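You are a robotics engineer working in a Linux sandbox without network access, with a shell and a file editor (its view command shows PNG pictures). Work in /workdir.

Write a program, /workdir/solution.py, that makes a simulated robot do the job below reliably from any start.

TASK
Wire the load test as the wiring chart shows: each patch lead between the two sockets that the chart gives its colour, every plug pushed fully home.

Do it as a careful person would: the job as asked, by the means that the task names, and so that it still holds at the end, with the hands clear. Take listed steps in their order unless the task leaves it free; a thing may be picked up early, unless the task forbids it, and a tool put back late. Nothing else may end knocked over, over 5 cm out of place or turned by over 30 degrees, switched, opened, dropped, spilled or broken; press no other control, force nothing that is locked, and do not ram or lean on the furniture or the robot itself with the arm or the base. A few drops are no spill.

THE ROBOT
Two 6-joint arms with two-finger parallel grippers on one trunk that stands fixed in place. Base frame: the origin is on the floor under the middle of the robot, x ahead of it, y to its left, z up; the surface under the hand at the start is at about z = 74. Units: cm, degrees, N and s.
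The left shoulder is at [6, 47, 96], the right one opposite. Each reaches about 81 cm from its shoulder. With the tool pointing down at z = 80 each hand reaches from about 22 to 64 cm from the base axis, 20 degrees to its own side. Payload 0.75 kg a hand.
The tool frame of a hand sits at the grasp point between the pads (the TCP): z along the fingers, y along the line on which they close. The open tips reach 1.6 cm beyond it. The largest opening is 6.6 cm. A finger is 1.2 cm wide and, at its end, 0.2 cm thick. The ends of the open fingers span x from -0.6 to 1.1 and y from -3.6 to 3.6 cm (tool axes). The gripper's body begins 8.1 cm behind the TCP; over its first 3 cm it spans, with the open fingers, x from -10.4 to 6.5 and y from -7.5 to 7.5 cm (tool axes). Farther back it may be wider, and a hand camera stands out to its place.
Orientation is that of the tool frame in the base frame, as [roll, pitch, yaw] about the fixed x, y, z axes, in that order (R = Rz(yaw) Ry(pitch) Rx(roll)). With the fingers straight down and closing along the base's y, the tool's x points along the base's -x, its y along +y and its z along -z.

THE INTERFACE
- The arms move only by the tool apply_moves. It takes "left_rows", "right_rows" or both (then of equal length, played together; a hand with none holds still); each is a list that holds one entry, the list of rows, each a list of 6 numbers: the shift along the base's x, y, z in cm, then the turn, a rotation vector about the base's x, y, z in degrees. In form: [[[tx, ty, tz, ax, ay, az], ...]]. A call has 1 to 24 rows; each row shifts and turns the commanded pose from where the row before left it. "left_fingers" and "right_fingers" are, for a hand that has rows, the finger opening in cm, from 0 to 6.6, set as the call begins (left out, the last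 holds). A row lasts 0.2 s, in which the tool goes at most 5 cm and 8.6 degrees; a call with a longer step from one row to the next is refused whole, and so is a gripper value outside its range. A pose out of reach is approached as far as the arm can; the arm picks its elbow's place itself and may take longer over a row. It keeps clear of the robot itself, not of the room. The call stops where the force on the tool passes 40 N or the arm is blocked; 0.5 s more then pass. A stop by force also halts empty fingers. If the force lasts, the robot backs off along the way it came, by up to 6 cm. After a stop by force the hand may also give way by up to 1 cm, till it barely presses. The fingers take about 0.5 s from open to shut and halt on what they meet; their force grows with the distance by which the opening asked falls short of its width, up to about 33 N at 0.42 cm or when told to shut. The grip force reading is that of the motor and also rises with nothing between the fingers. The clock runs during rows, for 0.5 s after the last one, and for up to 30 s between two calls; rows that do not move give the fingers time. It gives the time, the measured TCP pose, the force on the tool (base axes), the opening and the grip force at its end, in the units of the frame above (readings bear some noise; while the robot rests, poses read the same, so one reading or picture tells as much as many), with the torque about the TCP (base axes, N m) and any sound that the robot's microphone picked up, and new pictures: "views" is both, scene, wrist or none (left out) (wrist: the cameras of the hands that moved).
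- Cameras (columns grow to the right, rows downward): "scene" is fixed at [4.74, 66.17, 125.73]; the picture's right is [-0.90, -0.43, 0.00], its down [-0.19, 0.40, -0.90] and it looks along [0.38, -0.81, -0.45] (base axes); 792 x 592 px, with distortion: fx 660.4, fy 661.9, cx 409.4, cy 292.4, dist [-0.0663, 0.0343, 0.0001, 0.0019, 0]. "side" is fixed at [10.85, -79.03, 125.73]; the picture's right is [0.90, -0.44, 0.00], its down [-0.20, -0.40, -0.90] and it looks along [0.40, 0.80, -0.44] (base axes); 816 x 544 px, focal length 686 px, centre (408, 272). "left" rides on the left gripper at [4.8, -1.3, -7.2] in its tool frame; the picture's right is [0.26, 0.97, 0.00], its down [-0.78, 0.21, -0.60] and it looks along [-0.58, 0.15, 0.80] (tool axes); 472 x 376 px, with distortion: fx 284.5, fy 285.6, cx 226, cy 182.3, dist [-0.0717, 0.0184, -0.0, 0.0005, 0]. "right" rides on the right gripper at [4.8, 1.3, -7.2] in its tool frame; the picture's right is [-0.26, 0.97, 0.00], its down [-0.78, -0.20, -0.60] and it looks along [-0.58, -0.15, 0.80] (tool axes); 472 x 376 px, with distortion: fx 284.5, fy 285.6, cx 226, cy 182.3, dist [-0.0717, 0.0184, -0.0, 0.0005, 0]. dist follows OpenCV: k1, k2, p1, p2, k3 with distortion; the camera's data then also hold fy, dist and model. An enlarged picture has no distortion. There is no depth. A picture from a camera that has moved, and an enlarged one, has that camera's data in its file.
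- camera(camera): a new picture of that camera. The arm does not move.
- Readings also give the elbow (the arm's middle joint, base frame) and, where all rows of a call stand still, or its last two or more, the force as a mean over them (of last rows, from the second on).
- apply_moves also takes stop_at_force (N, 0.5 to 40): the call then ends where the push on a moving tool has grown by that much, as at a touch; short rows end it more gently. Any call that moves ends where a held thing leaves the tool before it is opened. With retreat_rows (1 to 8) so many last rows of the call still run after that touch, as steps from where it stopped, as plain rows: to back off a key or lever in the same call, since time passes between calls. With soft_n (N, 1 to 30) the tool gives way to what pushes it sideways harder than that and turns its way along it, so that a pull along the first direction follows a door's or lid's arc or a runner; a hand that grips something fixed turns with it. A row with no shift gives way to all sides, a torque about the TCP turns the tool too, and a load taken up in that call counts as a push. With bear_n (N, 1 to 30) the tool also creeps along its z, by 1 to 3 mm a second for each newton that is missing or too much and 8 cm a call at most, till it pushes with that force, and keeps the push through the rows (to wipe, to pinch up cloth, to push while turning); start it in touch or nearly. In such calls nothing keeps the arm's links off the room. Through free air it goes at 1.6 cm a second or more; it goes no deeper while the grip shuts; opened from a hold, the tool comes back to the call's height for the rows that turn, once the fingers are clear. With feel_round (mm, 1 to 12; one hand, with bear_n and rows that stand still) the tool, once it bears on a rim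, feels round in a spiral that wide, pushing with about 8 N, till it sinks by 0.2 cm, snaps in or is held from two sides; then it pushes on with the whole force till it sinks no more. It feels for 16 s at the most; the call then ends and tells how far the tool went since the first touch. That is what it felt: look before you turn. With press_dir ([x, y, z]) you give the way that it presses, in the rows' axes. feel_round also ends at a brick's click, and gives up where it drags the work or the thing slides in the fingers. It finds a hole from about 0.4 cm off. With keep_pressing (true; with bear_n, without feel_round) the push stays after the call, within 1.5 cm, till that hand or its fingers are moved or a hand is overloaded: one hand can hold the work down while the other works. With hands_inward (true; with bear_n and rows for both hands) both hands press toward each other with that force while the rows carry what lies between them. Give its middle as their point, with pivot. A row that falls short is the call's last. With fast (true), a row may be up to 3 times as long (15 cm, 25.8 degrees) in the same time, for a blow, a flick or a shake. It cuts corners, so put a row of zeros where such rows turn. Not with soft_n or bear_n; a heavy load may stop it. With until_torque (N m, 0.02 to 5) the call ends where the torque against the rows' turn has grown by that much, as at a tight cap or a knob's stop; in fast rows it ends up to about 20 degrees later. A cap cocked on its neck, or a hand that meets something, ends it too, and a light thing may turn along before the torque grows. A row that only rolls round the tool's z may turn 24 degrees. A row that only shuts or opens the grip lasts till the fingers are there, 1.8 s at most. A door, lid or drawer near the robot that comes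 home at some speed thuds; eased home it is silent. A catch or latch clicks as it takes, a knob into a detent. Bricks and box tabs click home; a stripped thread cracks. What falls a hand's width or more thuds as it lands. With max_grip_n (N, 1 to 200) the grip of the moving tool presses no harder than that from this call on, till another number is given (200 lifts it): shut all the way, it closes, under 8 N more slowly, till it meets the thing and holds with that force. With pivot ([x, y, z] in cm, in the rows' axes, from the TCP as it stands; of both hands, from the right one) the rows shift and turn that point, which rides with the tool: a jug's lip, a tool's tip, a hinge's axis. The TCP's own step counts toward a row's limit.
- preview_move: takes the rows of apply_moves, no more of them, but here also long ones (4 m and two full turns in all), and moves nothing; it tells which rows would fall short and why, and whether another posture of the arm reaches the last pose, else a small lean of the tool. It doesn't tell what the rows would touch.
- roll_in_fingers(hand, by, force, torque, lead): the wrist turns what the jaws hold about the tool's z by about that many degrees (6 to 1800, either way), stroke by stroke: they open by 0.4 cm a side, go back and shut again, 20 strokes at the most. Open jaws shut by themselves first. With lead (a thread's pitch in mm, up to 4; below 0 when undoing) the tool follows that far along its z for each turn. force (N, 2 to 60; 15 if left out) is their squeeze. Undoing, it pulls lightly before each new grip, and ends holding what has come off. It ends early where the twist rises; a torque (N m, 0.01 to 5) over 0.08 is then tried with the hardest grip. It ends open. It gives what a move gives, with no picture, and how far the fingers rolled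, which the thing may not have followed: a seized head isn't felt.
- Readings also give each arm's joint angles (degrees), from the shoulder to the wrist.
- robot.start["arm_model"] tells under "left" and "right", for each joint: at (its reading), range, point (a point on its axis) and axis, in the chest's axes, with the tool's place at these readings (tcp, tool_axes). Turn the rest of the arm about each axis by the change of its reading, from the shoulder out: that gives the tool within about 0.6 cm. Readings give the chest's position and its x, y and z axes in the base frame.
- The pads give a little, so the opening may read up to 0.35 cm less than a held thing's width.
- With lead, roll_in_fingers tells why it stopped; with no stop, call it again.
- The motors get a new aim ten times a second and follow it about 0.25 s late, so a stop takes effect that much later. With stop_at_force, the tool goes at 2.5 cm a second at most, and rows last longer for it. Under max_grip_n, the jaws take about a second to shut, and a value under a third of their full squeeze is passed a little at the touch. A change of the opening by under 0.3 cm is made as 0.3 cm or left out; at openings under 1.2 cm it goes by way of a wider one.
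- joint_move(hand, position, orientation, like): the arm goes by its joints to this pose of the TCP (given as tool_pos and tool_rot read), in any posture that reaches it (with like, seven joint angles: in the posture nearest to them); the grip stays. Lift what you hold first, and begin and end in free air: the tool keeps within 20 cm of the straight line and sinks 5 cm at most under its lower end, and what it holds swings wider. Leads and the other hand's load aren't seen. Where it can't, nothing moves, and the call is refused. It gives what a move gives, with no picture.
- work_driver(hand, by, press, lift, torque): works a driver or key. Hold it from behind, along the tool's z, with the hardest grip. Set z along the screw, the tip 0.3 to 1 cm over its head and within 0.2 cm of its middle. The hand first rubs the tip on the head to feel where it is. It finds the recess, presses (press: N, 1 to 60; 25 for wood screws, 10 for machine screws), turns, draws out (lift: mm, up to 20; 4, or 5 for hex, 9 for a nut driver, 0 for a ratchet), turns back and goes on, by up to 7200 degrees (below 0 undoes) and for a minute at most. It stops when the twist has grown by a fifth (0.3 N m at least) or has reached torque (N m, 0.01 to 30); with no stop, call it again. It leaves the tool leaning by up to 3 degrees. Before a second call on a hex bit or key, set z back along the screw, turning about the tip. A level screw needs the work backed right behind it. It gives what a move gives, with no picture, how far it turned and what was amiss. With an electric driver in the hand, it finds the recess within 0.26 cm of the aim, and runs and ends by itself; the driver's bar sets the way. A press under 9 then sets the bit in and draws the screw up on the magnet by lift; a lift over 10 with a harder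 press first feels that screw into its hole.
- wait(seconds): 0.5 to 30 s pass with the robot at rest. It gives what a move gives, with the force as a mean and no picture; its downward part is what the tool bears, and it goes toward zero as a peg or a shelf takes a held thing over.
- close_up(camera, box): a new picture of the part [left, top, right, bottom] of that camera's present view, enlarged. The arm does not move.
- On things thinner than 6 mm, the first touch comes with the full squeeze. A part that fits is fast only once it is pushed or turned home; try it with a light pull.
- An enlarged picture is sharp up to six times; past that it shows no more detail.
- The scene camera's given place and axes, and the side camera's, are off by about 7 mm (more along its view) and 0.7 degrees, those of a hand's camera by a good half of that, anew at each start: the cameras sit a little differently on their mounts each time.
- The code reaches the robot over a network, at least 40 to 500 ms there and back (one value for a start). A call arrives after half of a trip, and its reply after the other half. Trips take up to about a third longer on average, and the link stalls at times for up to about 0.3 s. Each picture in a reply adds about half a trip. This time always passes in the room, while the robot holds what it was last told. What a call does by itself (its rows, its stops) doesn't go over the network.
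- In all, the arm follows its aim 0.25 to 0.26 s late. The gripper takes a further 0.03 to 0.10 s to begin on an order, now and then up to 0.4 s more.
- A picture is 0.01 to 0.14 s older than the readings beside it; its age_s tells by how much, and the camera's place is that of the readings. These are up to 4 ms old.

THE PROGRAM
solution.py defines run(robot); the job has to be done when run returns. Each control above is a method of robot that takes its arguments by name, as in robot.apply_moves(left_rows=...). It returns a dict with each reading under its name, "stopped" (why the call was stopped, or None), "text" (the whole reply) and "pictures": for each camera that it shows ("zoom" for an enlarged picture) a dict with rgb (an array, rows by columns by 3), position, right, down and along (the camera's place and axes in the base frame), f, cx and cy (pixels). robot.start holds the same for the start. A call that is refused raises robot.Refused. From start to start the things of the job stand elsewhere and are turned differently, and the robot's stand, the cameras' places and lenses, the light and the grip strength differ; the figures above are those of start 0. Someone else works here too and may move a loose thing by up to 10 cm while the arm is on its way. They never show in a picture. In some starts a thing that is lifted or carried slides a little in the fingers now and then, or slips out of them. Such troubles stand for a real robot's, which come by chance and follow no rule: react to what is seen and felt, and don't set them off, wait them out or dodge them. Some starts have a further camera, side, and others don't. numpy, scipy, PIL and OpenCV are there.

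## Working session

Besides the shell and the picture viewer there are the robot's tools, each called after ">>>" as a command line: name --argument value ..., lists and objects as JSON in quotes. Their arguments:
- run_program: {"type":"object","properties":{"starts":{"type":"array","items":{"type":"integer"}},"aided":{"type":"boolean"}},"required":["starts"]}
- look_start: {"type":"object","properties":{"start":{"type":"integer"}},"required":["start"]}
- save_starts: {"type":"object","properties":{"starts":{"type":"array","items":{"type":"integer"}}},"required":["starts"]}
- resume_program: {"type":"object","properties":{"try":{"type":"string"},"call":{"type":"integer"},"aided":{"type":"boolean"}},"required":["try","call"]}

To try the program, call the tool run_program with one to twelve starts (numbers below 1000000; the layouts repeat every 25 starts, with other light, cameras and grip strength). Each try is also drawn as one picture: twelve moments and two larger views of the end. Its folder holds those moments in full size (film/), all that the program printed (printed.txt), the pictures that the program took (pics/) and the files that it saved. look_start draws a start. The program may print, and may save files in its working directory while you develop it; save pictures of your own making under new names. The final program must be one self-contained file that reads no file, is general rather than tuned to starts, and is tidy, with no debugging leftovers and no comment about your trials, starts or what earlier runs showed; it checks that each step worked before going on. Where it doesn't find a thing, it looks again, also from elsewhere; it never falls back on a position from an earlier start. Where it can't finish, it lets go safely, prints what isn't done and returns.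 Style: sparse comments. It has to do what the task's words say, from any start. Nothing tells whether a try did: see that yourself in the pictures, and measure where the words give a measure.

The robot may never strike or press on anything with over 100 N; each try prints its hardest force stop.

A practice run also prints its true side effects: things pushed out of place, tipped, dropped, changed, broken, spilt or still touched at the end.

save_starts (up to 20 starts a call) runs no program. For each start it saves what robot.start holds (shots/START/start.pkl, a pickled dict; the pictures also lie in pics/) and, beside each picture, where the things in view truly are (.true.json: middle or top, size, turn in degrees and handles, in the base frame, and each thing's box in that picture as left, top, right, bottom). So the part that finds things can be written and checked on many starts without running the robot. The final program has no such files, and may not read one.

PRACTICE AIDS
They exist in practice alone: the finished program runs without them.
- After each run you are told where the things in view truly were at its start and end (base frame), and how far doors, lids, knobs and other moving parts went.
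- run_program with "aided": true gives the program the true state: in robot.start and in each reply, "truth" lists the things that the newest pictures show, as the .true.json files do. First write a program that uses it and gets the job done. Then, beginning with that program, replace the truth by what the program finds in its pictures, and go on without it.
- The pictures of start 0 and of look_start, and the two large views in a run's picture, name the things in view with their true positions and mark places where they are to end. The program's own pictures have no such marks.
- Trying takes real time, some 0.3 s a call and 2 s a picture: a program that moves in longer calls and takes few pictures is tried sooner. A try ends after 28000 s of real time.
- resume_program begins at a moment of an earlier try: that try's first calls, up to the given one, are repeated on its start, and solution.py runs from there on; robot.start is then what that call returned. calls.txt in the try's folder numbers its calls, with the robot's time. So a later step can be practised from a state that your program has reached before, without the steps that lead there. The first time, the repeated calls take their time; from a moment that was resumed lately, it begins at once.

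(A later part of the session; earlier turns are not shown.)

View /workdir/v/a.png

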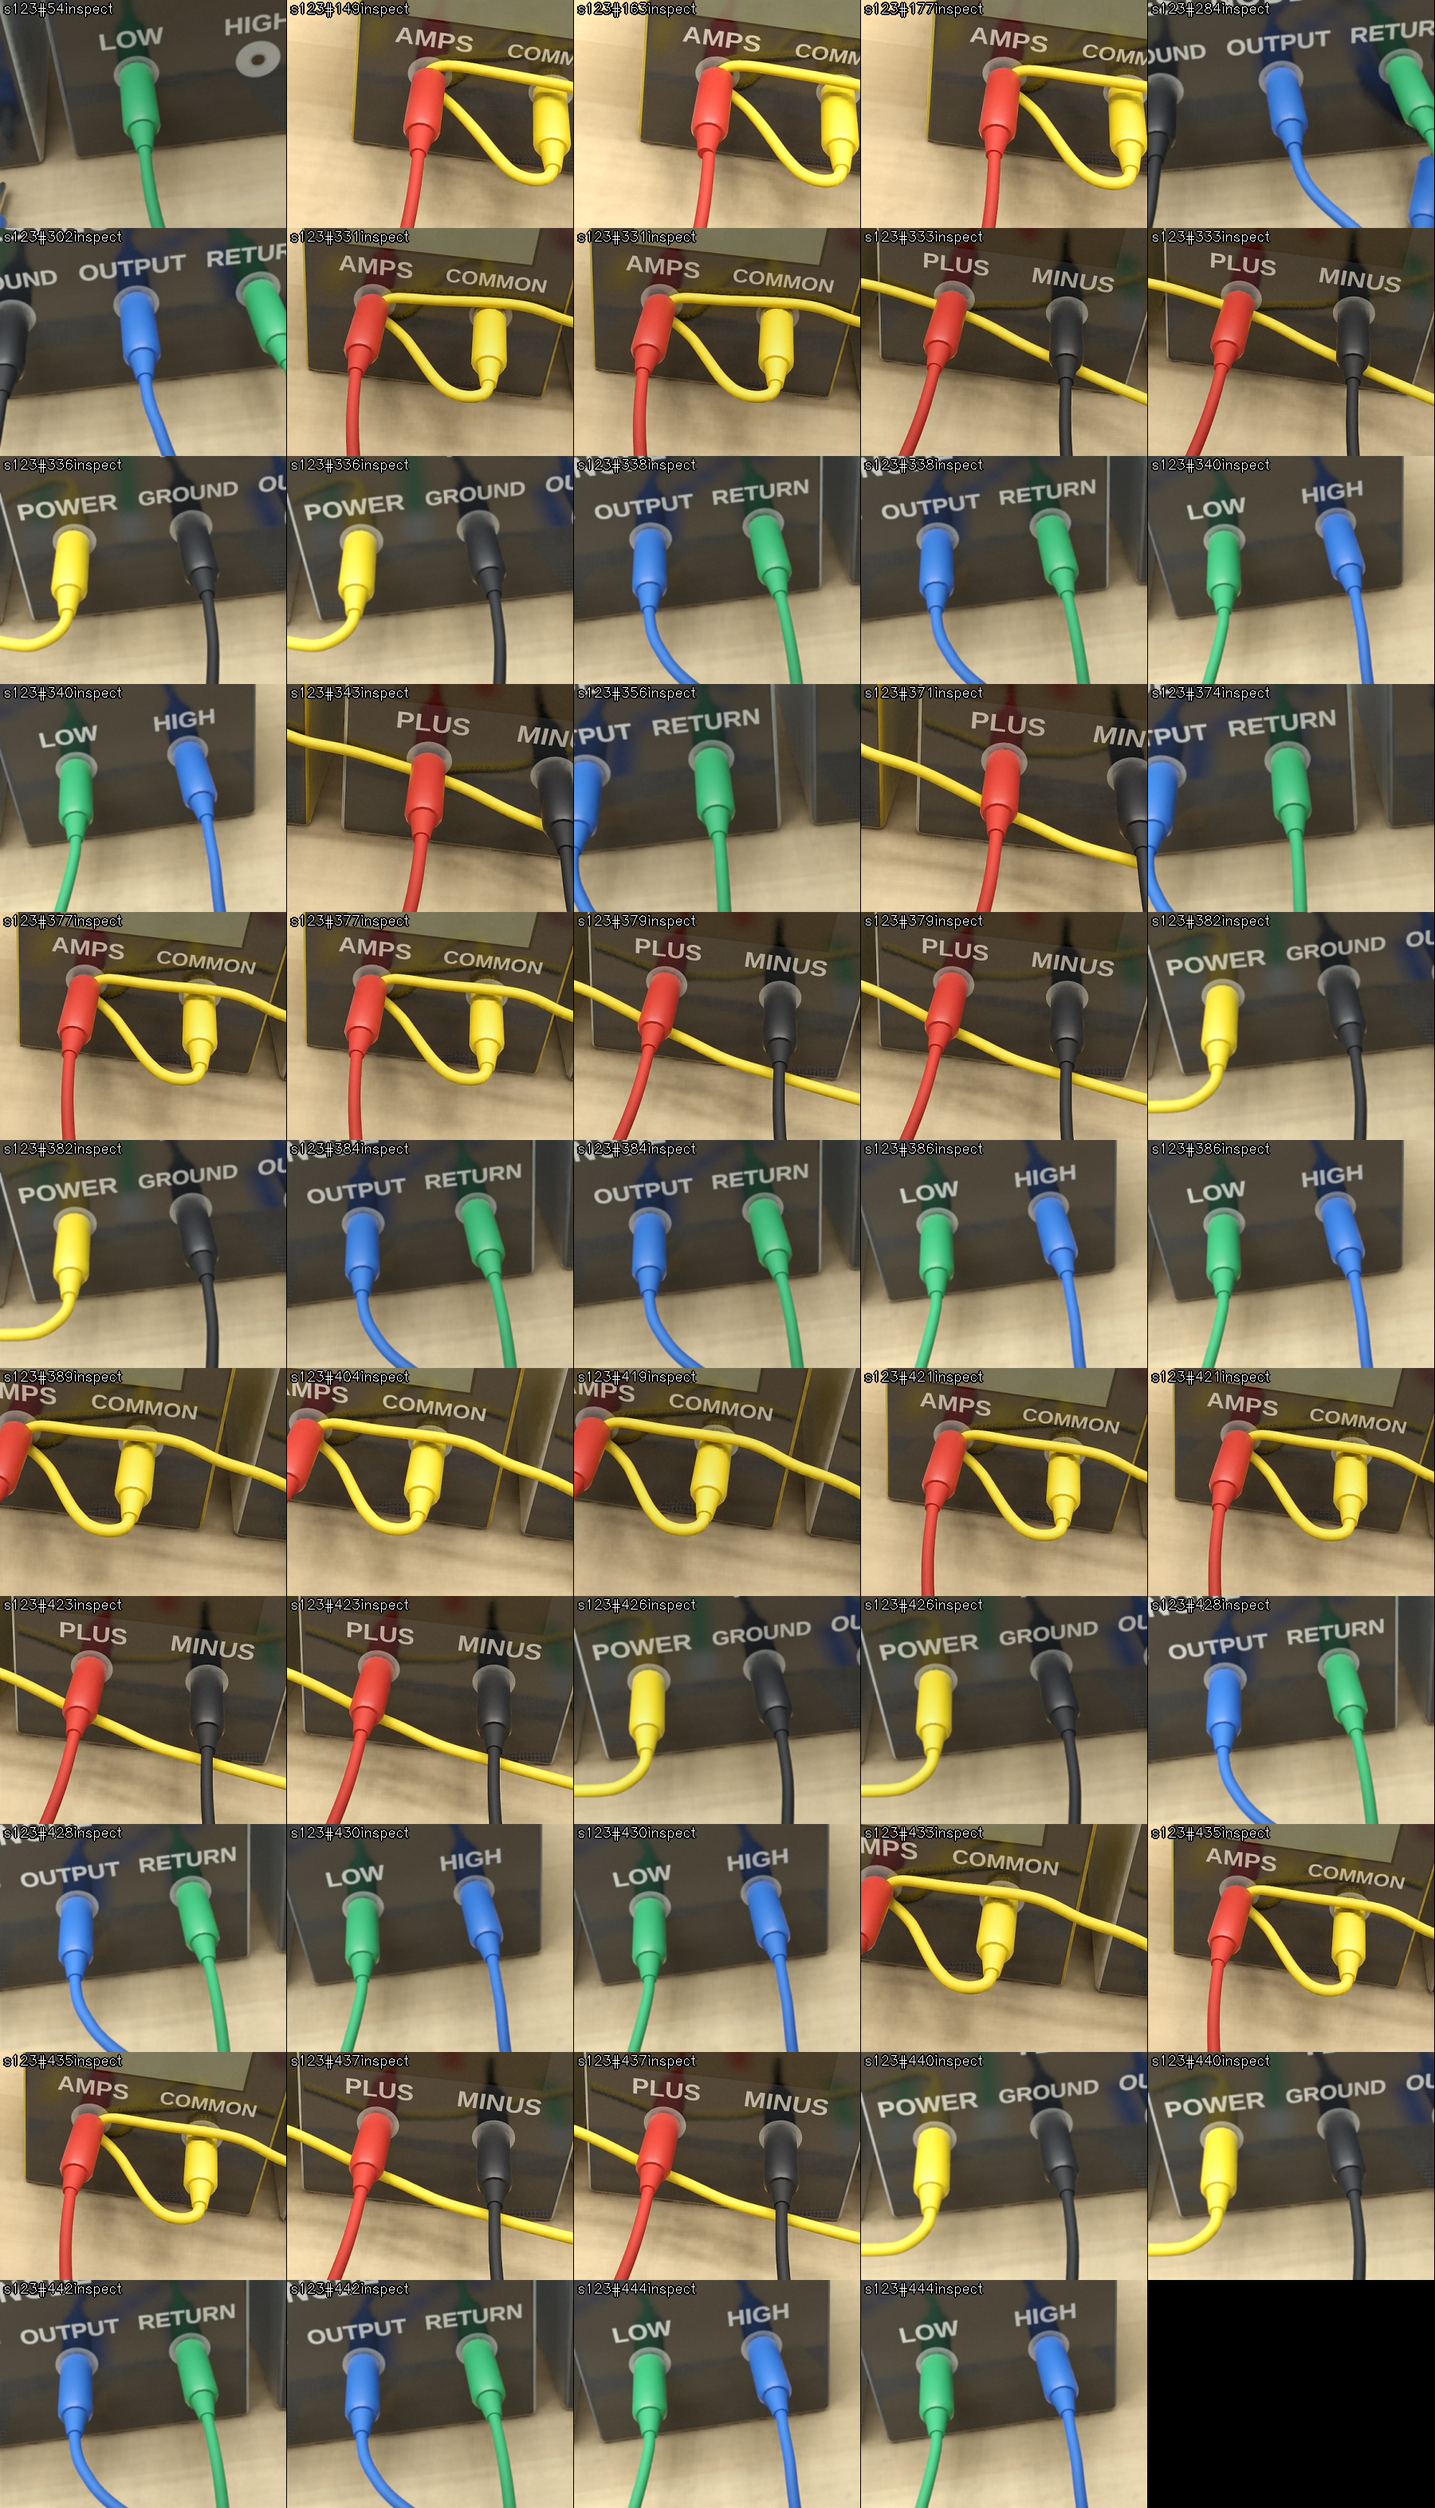

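```bash
cd /workdir; ls; ls dev; wc -l dev/p*_*.py; cat dev/p1_base.py
```

```text
dev
pics
runs
shots
solution.py
start0
v
__pycache__
ba.py
build.py
final.py
fitk.py
full.py
geo.py
kin.py
lib.py
mont.py
nv.py
p1_base.py
p2_plugs.py
p3_held.py
p4_hand.py
p5_job.py
plot.py
rec.py
sm.py
sum.sh
truth.py
vis.py
wrap_full.py
wrap_resume.py
  398 dev/p1_base.py
   89 dev/p2_plugs.py
  131 dev/p3_held.py
  100 dev/p4_hand.py
  513 dev/p5_job.py
 1231 total
"""Wire the load test: read the chart, then plug each lead into its two sockets."""
from collections import Counter
from itertools import permutations, product

import cv2
import numpy as np
from scipy.optimize import least_squares
from scipy.spatial.transform import Rotation as Rot

COLOURS = ('red', 'yellow', 'green', 'blue', 'black')
SOCKETS = 2 * len(COLOURS)
TABLE, PANEL = 74.0, 52.0
RING_R, HOLE_R = 0.8, 0.235
BARREL_R, PIN_R = 0.59, 0.2
SHOULDER, PIN_ROOT, PIN_TIP = 1.33, 1.5, 3.1
X, Y, Z = np.eye(3)

JOINTS = [0, 1, 3, 4, 5, 6]
PLAY = np.radians([0.2, 0.7, 0.5, 0.15, 0.2, 0.1])
STIFFNESS = np.degrees([1.33, 4.0, 5.0, 0.93, 1.8, 0.5]) * 100
OFFSET_SPREAD = np.radians([0.9, 0.35, 0.35, 2.5, 1.5, 2.3])
OPEN = 6.6


class Failed(Exception):
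    """A step did not work; the caller may try it another way."""


class Moved(Failed):
    """A plug no longer lies where it was seen."""


class Hindered(Failed):
    """Other leads hide a plug or keep the fingers from it."""


def unit(v):
    return v / np.sqrt(np.einsum('...i,...i', v, v))[..., None]


def heading(yaw):
    yaw = np.radians(yaw)
    return np.stack([np.cos(yaw), np.sin(yaw), np.zeros_like(yaw)], -1)


def attitude(yaw=0.0, pitch=0.0, roll=0.0):
    """Fingers down, leaning forward by pitch, rolled about the heading."""
    return Rot.from_euler('ZXY', [yaw, roll, 180 - pitch], degrees=True)


def split(motion, step):
    """Equal rows that add up to this shift and turn."""
    count = int(max(np.linalg.norm(motion[:3]) / step, np.linalg.norm(motion[3:]) / 7.5)) + 1
    return [motion / count] * count


def climb(score, start, steps, shrinks=(1, 0.4, 0.15)):
    """Coarse-to-fine grid search; score takes many trials at once."""
    grid = np.array(list(product(range(-2, 3), repeat=len(start)))) * steps
    best = np.array(start, float)
    for shrink in shrinks:
        trials = best + grid * shrink
        values = score(trials, shrink)
        best = trials[values.argmax()]
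    return best, values.max()


class Arm:
    """One arm, moved and located by its calibrated kinematics."""

    def __init__(self, robot, name):
        self.robot, self.name = robot, name
        self.side = 1 if name == 'left' else -1
        model, chest = robot.start['arm_model'][name], np.array(robot.start['chest position'])
        self.rest = np.radians(model['at'])[JOINTS]
        self.points = np.array(model['point'])[JOINTS] + chest
        self.axes = unit(np.array(model['axis'])[JOINTS])
        self.tool = np.array(model['tcp']) + chest, Rot.from_matrix(np.array(model['tool_axes']).T).as_matrix()
        self.offsets, self.slack, self.lead = np.zeros((3, 6))
        self.mount, self.panel_error, self.table = np.zeros(3), 0.35, TABLE
        self.touched = self.parked = self.snapped = False
        self.read(robot.start)

    def read(self, reply):
        self.reply = reply
        self.q = np.radians(reply[self.name + '_joint angles'])[JOINTS]
        self.width = reply[self.name + '_width']
        self.force = np.array(reply.get(self.name + '_mean force', reply[self.name + '_ft_force']))
        self.reading = (np.array(reply[self.name + '_tool_pos']),
                        Rot.from_euler('xyz', reply[self.name + '_tool_rot'], degrees=True))
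        self.pos, self.rot = self.true_pose(self.q, *self.reading)

    def forward(self, q):
        turn, shift, points, axes = np.eye(3), np.zeros(3), [], []
        for point, axis, step in zip(self.points, self.axes,
                                     Rot.from_rotvec(self.axes * (q - self.rest)[:, None]).as_matrix()):
            points.append(turn @ point + shift)
            axes.append(turn @ axis)
            shift = shift + turn @ (point - step @ point)
            turn = turn @ step
        pos = turn @ self.tool[0] + shift
        return pos, turn @ self.tool[1], np.vstack([np.cross(axes, pos - points).T, np.transpose(axes)])

    def error(self, q, offsets=None):
        """Shift and turn from the read pose to the true one."""
        p0, r0, _ = self.forward(q)
        p1, r1, _ = self.forward(q + (self.offsets if offsets is None else offsets))
        return p1 - p0, Rot.from_matrix(r1 @ r0.T)

    def true_pose(self, q, pos, rot):
        shift, turn = self.error(q)
        return pos + shift, turn * rot

    def joint_change(self, start, shift, turn):
        """How the joints move when the tool shifts and turns along a straight line."""
        q, weights = start.copy(), np.array([1, 1, 1, 20, 20, 20])
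        p0, r0, _ = self.forward(q)
        count = int(max(np.linalg.norm(shift) / 2, np.linalg.norm(turn) / 0.05)) + 1
        for part in np.r_[np.linspace(0, 1, count + 1)[1:], 1, 1]:
            p, r, jac = self.forward(q)
            miss = np.r_[p0 + shift * part - p, (Rot.from_rotvec(turn * part) * Rot.from_matrix(r0 @ r.T)).as_rotvec()]
            jac = jac * weights[:, None]
            q += np.linalg.solve(jac.T @ jac + 0.3 * np.eye(6), jac.T @ (miss * weights))
        return q - start

    def posture(self, pos, rot):
        """Share of the arm's full stretch, and the wrist's bend (degrees) in the arm's plane and across it."""
        shoulder, elbow, wrist = self.points[[1, 2, 4]]
        upper, lower = np.linalg.norm(elbow - shoulder), np.linalg.norm(wrist - elbow)
        along = rot.apply(Z)
        span = pos - along * np.linalg.norm(self.tool[0] - wrist) - shoulder
        length, out = np.linalg.norm(span), unit(span * [1, 1, 0])
        forearm = np.arcsin(span[2] / length) - np.arccos(
            min(1.0, (length ** 2 + lower ** 2 - upper ** 2) / (2 * length * lower)))
        return (length / (upper + lower), np.degrees(forearm - np.arctan2(along[2], along @ out)),
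                np.degrees(np.arcsin(np.cross(out, along)[2])))

    def send(self, rows, fingers=None, look=False, **options):
        rows = np.asarray(rows, float).tolist()
        if fingers is not None:
            options[self.name + '_fingers'] = fingers
        while rows:
            count = len(rows) if len(rows) <= 24 else 12
            options[self.name + '_rows'], rows = [rows[:count]], rows[count:]
            self.read(self.robot.apply_moves(views='wrist' if look and not rows else 'none', **options))
            self.snapped |= 'snap' in self.reply.get('heard', '')
            if self.reply['stopped']:
                break
        return not self.reply['stopped']

    def move(self, *path, step=4.0, rest=1, **options):
        """Along straight lines through true poses (place, attitude), taking up the play of the joints."""
        q, (pos, rot), rows = self.q, self.reading, []
        for place, aim in path:
            here, facing = self.true_pose(q, pos, rot)
            change = self.joint_change(q, place - here, (aim * facing.inv()).as_rotvec())
            lean = np.tanh(change / np.radians(0.2))
            slack = PLAY * lean + np.clip(self.slack, -PLAY, PLAY) * (1 - np.abs(lean))
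            extra = self.forward(q + change)[2] @ slack - self.forward(q)[2] @ self.slack
            q, self.slack = q + change, slack
            shift, turn = self.error(q)
            leg = np.r_[place - shift - pos, (turn.inv() * aim * rot.inv()).as_rotvec()] + extra
            pos, rot = place - shift, turn.inv() * aim
            rows += split(np.r_[leg[:3], np.degrees(leg[3:])], step)
        return self.send(rows + [np.zeros(6)] * rest, **options)

    def grip(self, width, look=False):
        return self.send(np.zeros((4, 6)), width, look)

    def holds(self):
        return 0.85 < self.width < 1.25

    def bear(self, *forces, advance=0.0):
        """Lead the hand so far that the soft joints push a held plug with these forces in turn."""
        q, (pos, rot, jac) = self.q, self.forward(self.q)
        lever = jac[:3] + np.cross(jac[3:].T, rot @ [-1.5, 0, 2.3]).T
        rows = split(np.r_[advance * X, 0, 0, 0], 0.25) if advance else []
        for force in forces:
            ahead, turned, _ = self.forward(q + lever.T @ force / STIFFNESS)
            lead = np.r_[ahead - pos, Rot.from_matrix(turned @ rot.T).as_rotvec(degrees=True)]
            rows += split(lead - self.lead, 0.45 if np.any(force) else 1.5)
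            self.lead = lead
        done = self.send(rows + [np.zeros(6)] * 2)
        self.lead = self.lead * done
        self.slack = (self.slack + q + self.joint_change(q, advance * X, np.zeros(3)) - self.q) * done

    def view(self):
        pictures = self.reply['pictures'] if self.name in self.reply['pictures'] else self.robot.camera(camera=self.name)['pictures']
        return View(self, pictures[self.name])

    def zoom(self, points, margin):
        """An enlarged picture that holds these points."""
        size = np.array(self.robot.start['pictures'][self.name]['rgb'].shape[1::-1])
        lens = self.robot.start['pictures'][self.name]
        wide = View(self, lens, self.camera_pose())
        uv = wide.project(points)
        half = size * min(max((np.ptp(uv, axis=0) / 2 + margin) / size), 0.5)
        middle = np.clip((uv.min(0) + uv.max(0)) / 2, half, size - half)
        reply = self.robot.close_up(camera=self.name, box=np.r_[middle - half, middle + half].tolist())
        return View(self, reply['pictures']['zoom'])

    def camera_pose(self):
        start = self.robot.start
        picture = start['pictures'][self.name]
        turn = self.reading[1] * Rot.from_euler('xyz', start[self.name + '_tool_rot'], degrees=True).inv()
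        return (self.reading[0] + turn.apply(np.subtract(picture['position'], start[self.name + '_tool_pos'])),
                turn.apply([picture[k] for k in ('right', 'down', 'along')]))


class View:
    """A wrist picture with its camera at the calibrated place."""

    def __init__(self, arm, picture, pose=None):
        self.arm, self.rgb = arm, picture['rgb']
        self.f = np.array([picture['f'], picture.get('fy', picture['f'])])
        self.centre = np.array([picture['cx'], picture['cy']])
        self.k1, self.k2 = picture.get('dist', (0, 0))[:2]
        self.clear = np.ones(self.rgb.shape[:2], np.float32)
        pos, axes = pose or (picture['position'], [picture[k] for k in ('right', 'down', 'along')])
        self.taken = arm.q, arm.reading, np.array(pos), Rot.from_matrix(np.transpose(axes))
        self.place()

    def place(self, offsets=None):
        q, (tcp, rot), pos, axes = self.taken
        shift, turn = self.arm.error(q, offsets)
        self.tcp, self.rot = tcp + shift, turn * rot
        self.pos = self.tcp + turn.apply(pos - tcp) + self.rot.apply(self.arm.mount)
        self.axes = (turn * axes).as_matrix()

    def project(self, points):
        c = (np.asarray(points) - self.pos) @ self.axes
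        n = c[..., :2] / np.maximum(c[..., 2:], 1e-3)
        r2 = np.minimum((n * n).sum(-1, keepdims=True), 2.0)
        return n * (1 + self.k1 * r2 + self.k2 * r2 * r2) * self.f + self.centre

    def hit(self, pixels, axis, value):
        """Where the rays of these pixels meet the plane on which coordinate axis has that value."""
        n = bent = (np.asarray(pixels, float) - self.centre) / self.f
        for _ in range(5):
            r2 = (n * n).sum(-1, keepdims=True)
            n = bent / (1 + self.k1 * r2 + self.k2 * r2 * r2)
        ray = np.concatenate([n, np.ones_like(n[..., :1])], -1) @ self.axes.T
        return self.pos + ray * ((value - self.pos[axis]) / ray[..., axis:axis + 1])

    def sample(self, image, points):
        uv = self.project(points).astype(np.float32)
        return cv2.remap(image, uv[..., 0], uv[..., 1], cv2.INTER_LINEAR)


def plane_grid(origin, across, down, width, height, scale):
    i, j = np.meshgrid(np.arange(int(width * scale)), np.arange(int(height * scale)))
    return origin + (i[..., None] * across + j[..., None] * down) / scale


def peaks(score, least, gap):
    top = (score >= cv2.dilate(score, np.ones((gap, gap), np.uint8))) & (score > least)
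    top[[0, -1]] = top[:, [0, -1]] = False
    return np.argwhere(top)


def subpixel(score, j, i):
    def offset(a, b, c):
        return 0.5 * (a - c) / min(a - 2 * b + c, -1e-9)
    return np.array([i + offset(*score[j, i - 1:i + 2]), j + offset(*score[j - 1:j + 2, i])])


def correlate(image, template, support):
    t = (template - template[support].mean()) * support
    box = support.astype(np.float32) / support.sum()
    mean = cv2.filter2D(image, -1, box)
    spread = np.sqrt(np.maximum(cv2.filter2D(image * image, -1, box) - mean * mean, 25))
    return cv2.filter2D(image, -1, (t / np.sqrt((t * t).sum() * support.sum())).astype(np.float32)) / spread


def find_rings(view, panel_x):
    """Pixels of the socket rings that lie in one row, from left to right."""
    scale, origin = 10, np.array([panel_x, 55, TABLE + 16])
    gray = view.sample(view.rgb.astype(np.float32).mean(2), plane_grid(origin, -Y, -Z, 110, 24, scale))
    blur = scale * np.linalg.norm(view.pos - [panel_x, view.pos[1], TABLE]) / view.f[0]
    radius = np.hypot(*np.mgrid[-14:15, -14:15]) / scale
    score = np.zeros_like(gray)
    for size in (0.77, 0.94, 1.12):
        ring = ((radius < RING_R * size) & (radius > HOLE_R * size)).astype(np.float32)
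        score = np.maximum(score, correlate(gray, cv2.GaussianBlur(ring, (0, 0), blur), radius < 1.23 * size))
    found = []
    for j, i in peaks(score, 0.7, 15):
        patch = gray[j - 14:j + 15, i - 14:i + 15]
        if patch.shape == radius.shape:
            inner, outer = patch[(radius > 0.35) & (radius < 0.55)], patch[(radius > 1.05) & (radius < 1.3)]
            if np.median(inner) > 1.5 * np.median(outer) and np.percentile(outer, 5) > 0:
                found.append(subpixel(score, j, i) / scale)
    found = np.array(sorted(found, key=lambda p: p[0])).reshape(-1, 2)
    row = found[:0]
    for k, a in enumerate(found):
        for b in found[k + 1:]:
            d = unit(b - a)
            near = np.abs((found - a) @ [d[1], -d[0]]) < 0.3
            if abs(d[1]) < 0.25 and near.sum() > len(row):
                row = found[near]
    return view.project(origin - row @ [Y, Z])


def match_row(view, pixels, sockets, doubt):
    """Which socket each ring is, from the pattern of their gaps; None if that is not clear."""
    if len(pixels) < 2:
        return None
    seen, known = view.hit(pixels, 0, sockets[:, 0].mean())[:, 1], sockets[:, 1]
    fits = []
    for i in range(len(known)):
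        for j in range(i + len(seen) - 1, len(known)):
            stretch = (known[j] - known[i]) / (seen[-1] - seen[0])
            mapped = known[i] + stretch * (seen - seen[0])
            index = np.abs(mapped[:, None] - known).argmin(1)
            cost = (((mapped - known[index]) / 0.35) ** 2).sum() + (np.log(stretch) / (0.03 * doubt)) ** 2
            fits.append((cost + ((mapped - seen).mean() / doubt) ** 2, tuple(index)))
    fits.sort()
    if fits and fits[0][0] < 25 and not any(c < fits[0][0] + 6 and k != fits[0][1] for c, k in fits):
        return np.array(fits[0][1])
    return None


def fit_rig(arms, sightings, sockets):
    """Socket places that explain all ring sightings; sets the joint offsets of the arms as well."""
    def places(p):
        y = p[15:]
        return np.c_[p[12] + p[14] * (y - y.mean()), y, np.full(len(y), p[13])]

    def misfit(p):
        out = [p[:12], p[14:15] / 0.02]
        for view, pixels, index in sightings:
            offsets = p[:12].reshape(2, 6)[arms.index(view.arm)] * OFFSET_SPREAD
            view.place(offsets)
            out.append((view.project(places(p)[index]) - pixels).ravel() * 2 / np.sqrt(len(index)))
            out.append((view.tcp - view.taken[1][0]) / 1.5)
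        return np.concatenate(out)

    first = np.r_[np.concatenate([arm.offsets / OFFSET_SPREAD for arm in arms]),
                  sockets[:, 0].mean(), sockets[:, 2].mean(), 0, sockets[:, 1]]
    p = least_squares(misfit, first, loss='soft_l1', ftol=1e-4).x
    for arm, offsets in zip(arms, p[:12].reshape(2, 6)):
        arm.offsets = offsets * OFFSET_SPREAD
        arm.read(arm.reply)
    return places(p)


def calibrate_fingers(arm, views):
    """Find what the open fingers hide, and from their tips where the camera really sits."""
    brightest = cv2.GaussianBlur(np.max([v.rgb for v in views], 0).max(2), (0, 0), 1)
    labels = cv2.connectedComponents((brightest < 0.5 * np.median(brightest[:60])).astype(np.uint8))[1]
    view, fingers, corners, tips = views[0], np.zeros(labels.shape, bool), [], []
    for side in (-1, 1):
        tip, inward, shank = view.tcp + view.rot.apply(
            [[0.6, side * OPEN / 2, 1.6], [1.6, side * (OPEN / 2 - 1), 1.6], [0.6, side * (OPEN / 2 + 0.8), -0.5]])
        u, v = view.project(shank).astype(int)
        near = labels[v - 15:v + 15, u - 15:u + 15]
        if not near.any():
            raise Failed('the fingers are not seen')
        finger = labels == np.bincount(near[near > 0]).argmax()
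        pixels = np.argwhere(finger)[:, ::-1]
        pixels = pixels[np.linalg.norm(pixels - view.project(tip), axis=1) < 45]
        way = unit(view.project(inward) - view.project(tip))
        corners.append(pixels[np.argsort(pixels @ way)[-3:]].mean(0) + 1.5 * way)
        tips.append(tip)
        fingers |= finger

    def misfit(mount):
        return np.r_[(view.project(tips - view.rot.apply(mount)) - corners).ravel(), mount / 0.5]

    arm.mount = arm.mount + least_squares(misfit, np.zeros(3)).x
    arm.clear = 1 - cv2.dilate(fingers.astype(np.float32), np.ones((7, 7), np.uint8))
    for view in views:
        view.place()


def read_chart(view, middle):
    """Lead colours of the sockets from left to right: lines across the chart that cut ten wires vote on them."""
    scale, votes = 10, Counter()
    hues = {'red': (1, 0, 0), 'yellow': (1, 0.8, 0), 'green': (0, 1, 0.4), 'blue': (0, 0.35, 1)}
    for tilt in (-0.04, -0.02, 0, 0.02, 0.04):
        grid = plane_grid(middle + [15, 30, 24 - 30 * tilt], tilt * Z - Y, -Z, 60, 28, scale)
        flat = cv2.GaussianBlur(view.sample(view.rgb.astype(np.float32), grid), (0, 0), 0.8)
        paper = cv2.morphologyEx(flat, cv2.MORPH_CLOSE, np.ones((1, 13), np.uint8)) + 1
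        tint = flat / paper
        ink = (tint.min(2) < 0.7) & (paper.min(2) > 0.6 * np.percentile(paper.min(2), 95))
        for row, marks in zip(tint, ink):
            ends = np.flatnonzero(np.diff(np.r_[0, marks, 0])).reshape(-1, 2)
            names = []
            for a, b in ends:
                c = row[a + row[a:b].min(1).argmin()]
                hue = (c - c.min()) / (np.ptp(c) + 1e-6)
                names.append('black' if np.ptp(c) < 0.25 * (1 - c.min())
                             else min(hues, key=lambda name: np.linalg.norm(hue - hues[name])))
            for k in range(len(names) - SOCKETS + 1):
                gaps = np.diff(ends[k:k + SOCKETS].mean(1))
                if sorted(names[k:k + SOCKETS]) == sorted(COLOURS * 2) and gaps.max() < 2.2 * gaps.min():
                    votes[tuple(names[k:k + SOCKETS])] += 1
    (wiring, count), (_, rival) = (votes.most_common(2) + [(None, 0)] * 2)[:2]
    return wiring if count >= 4 + 2 * rival else None
```

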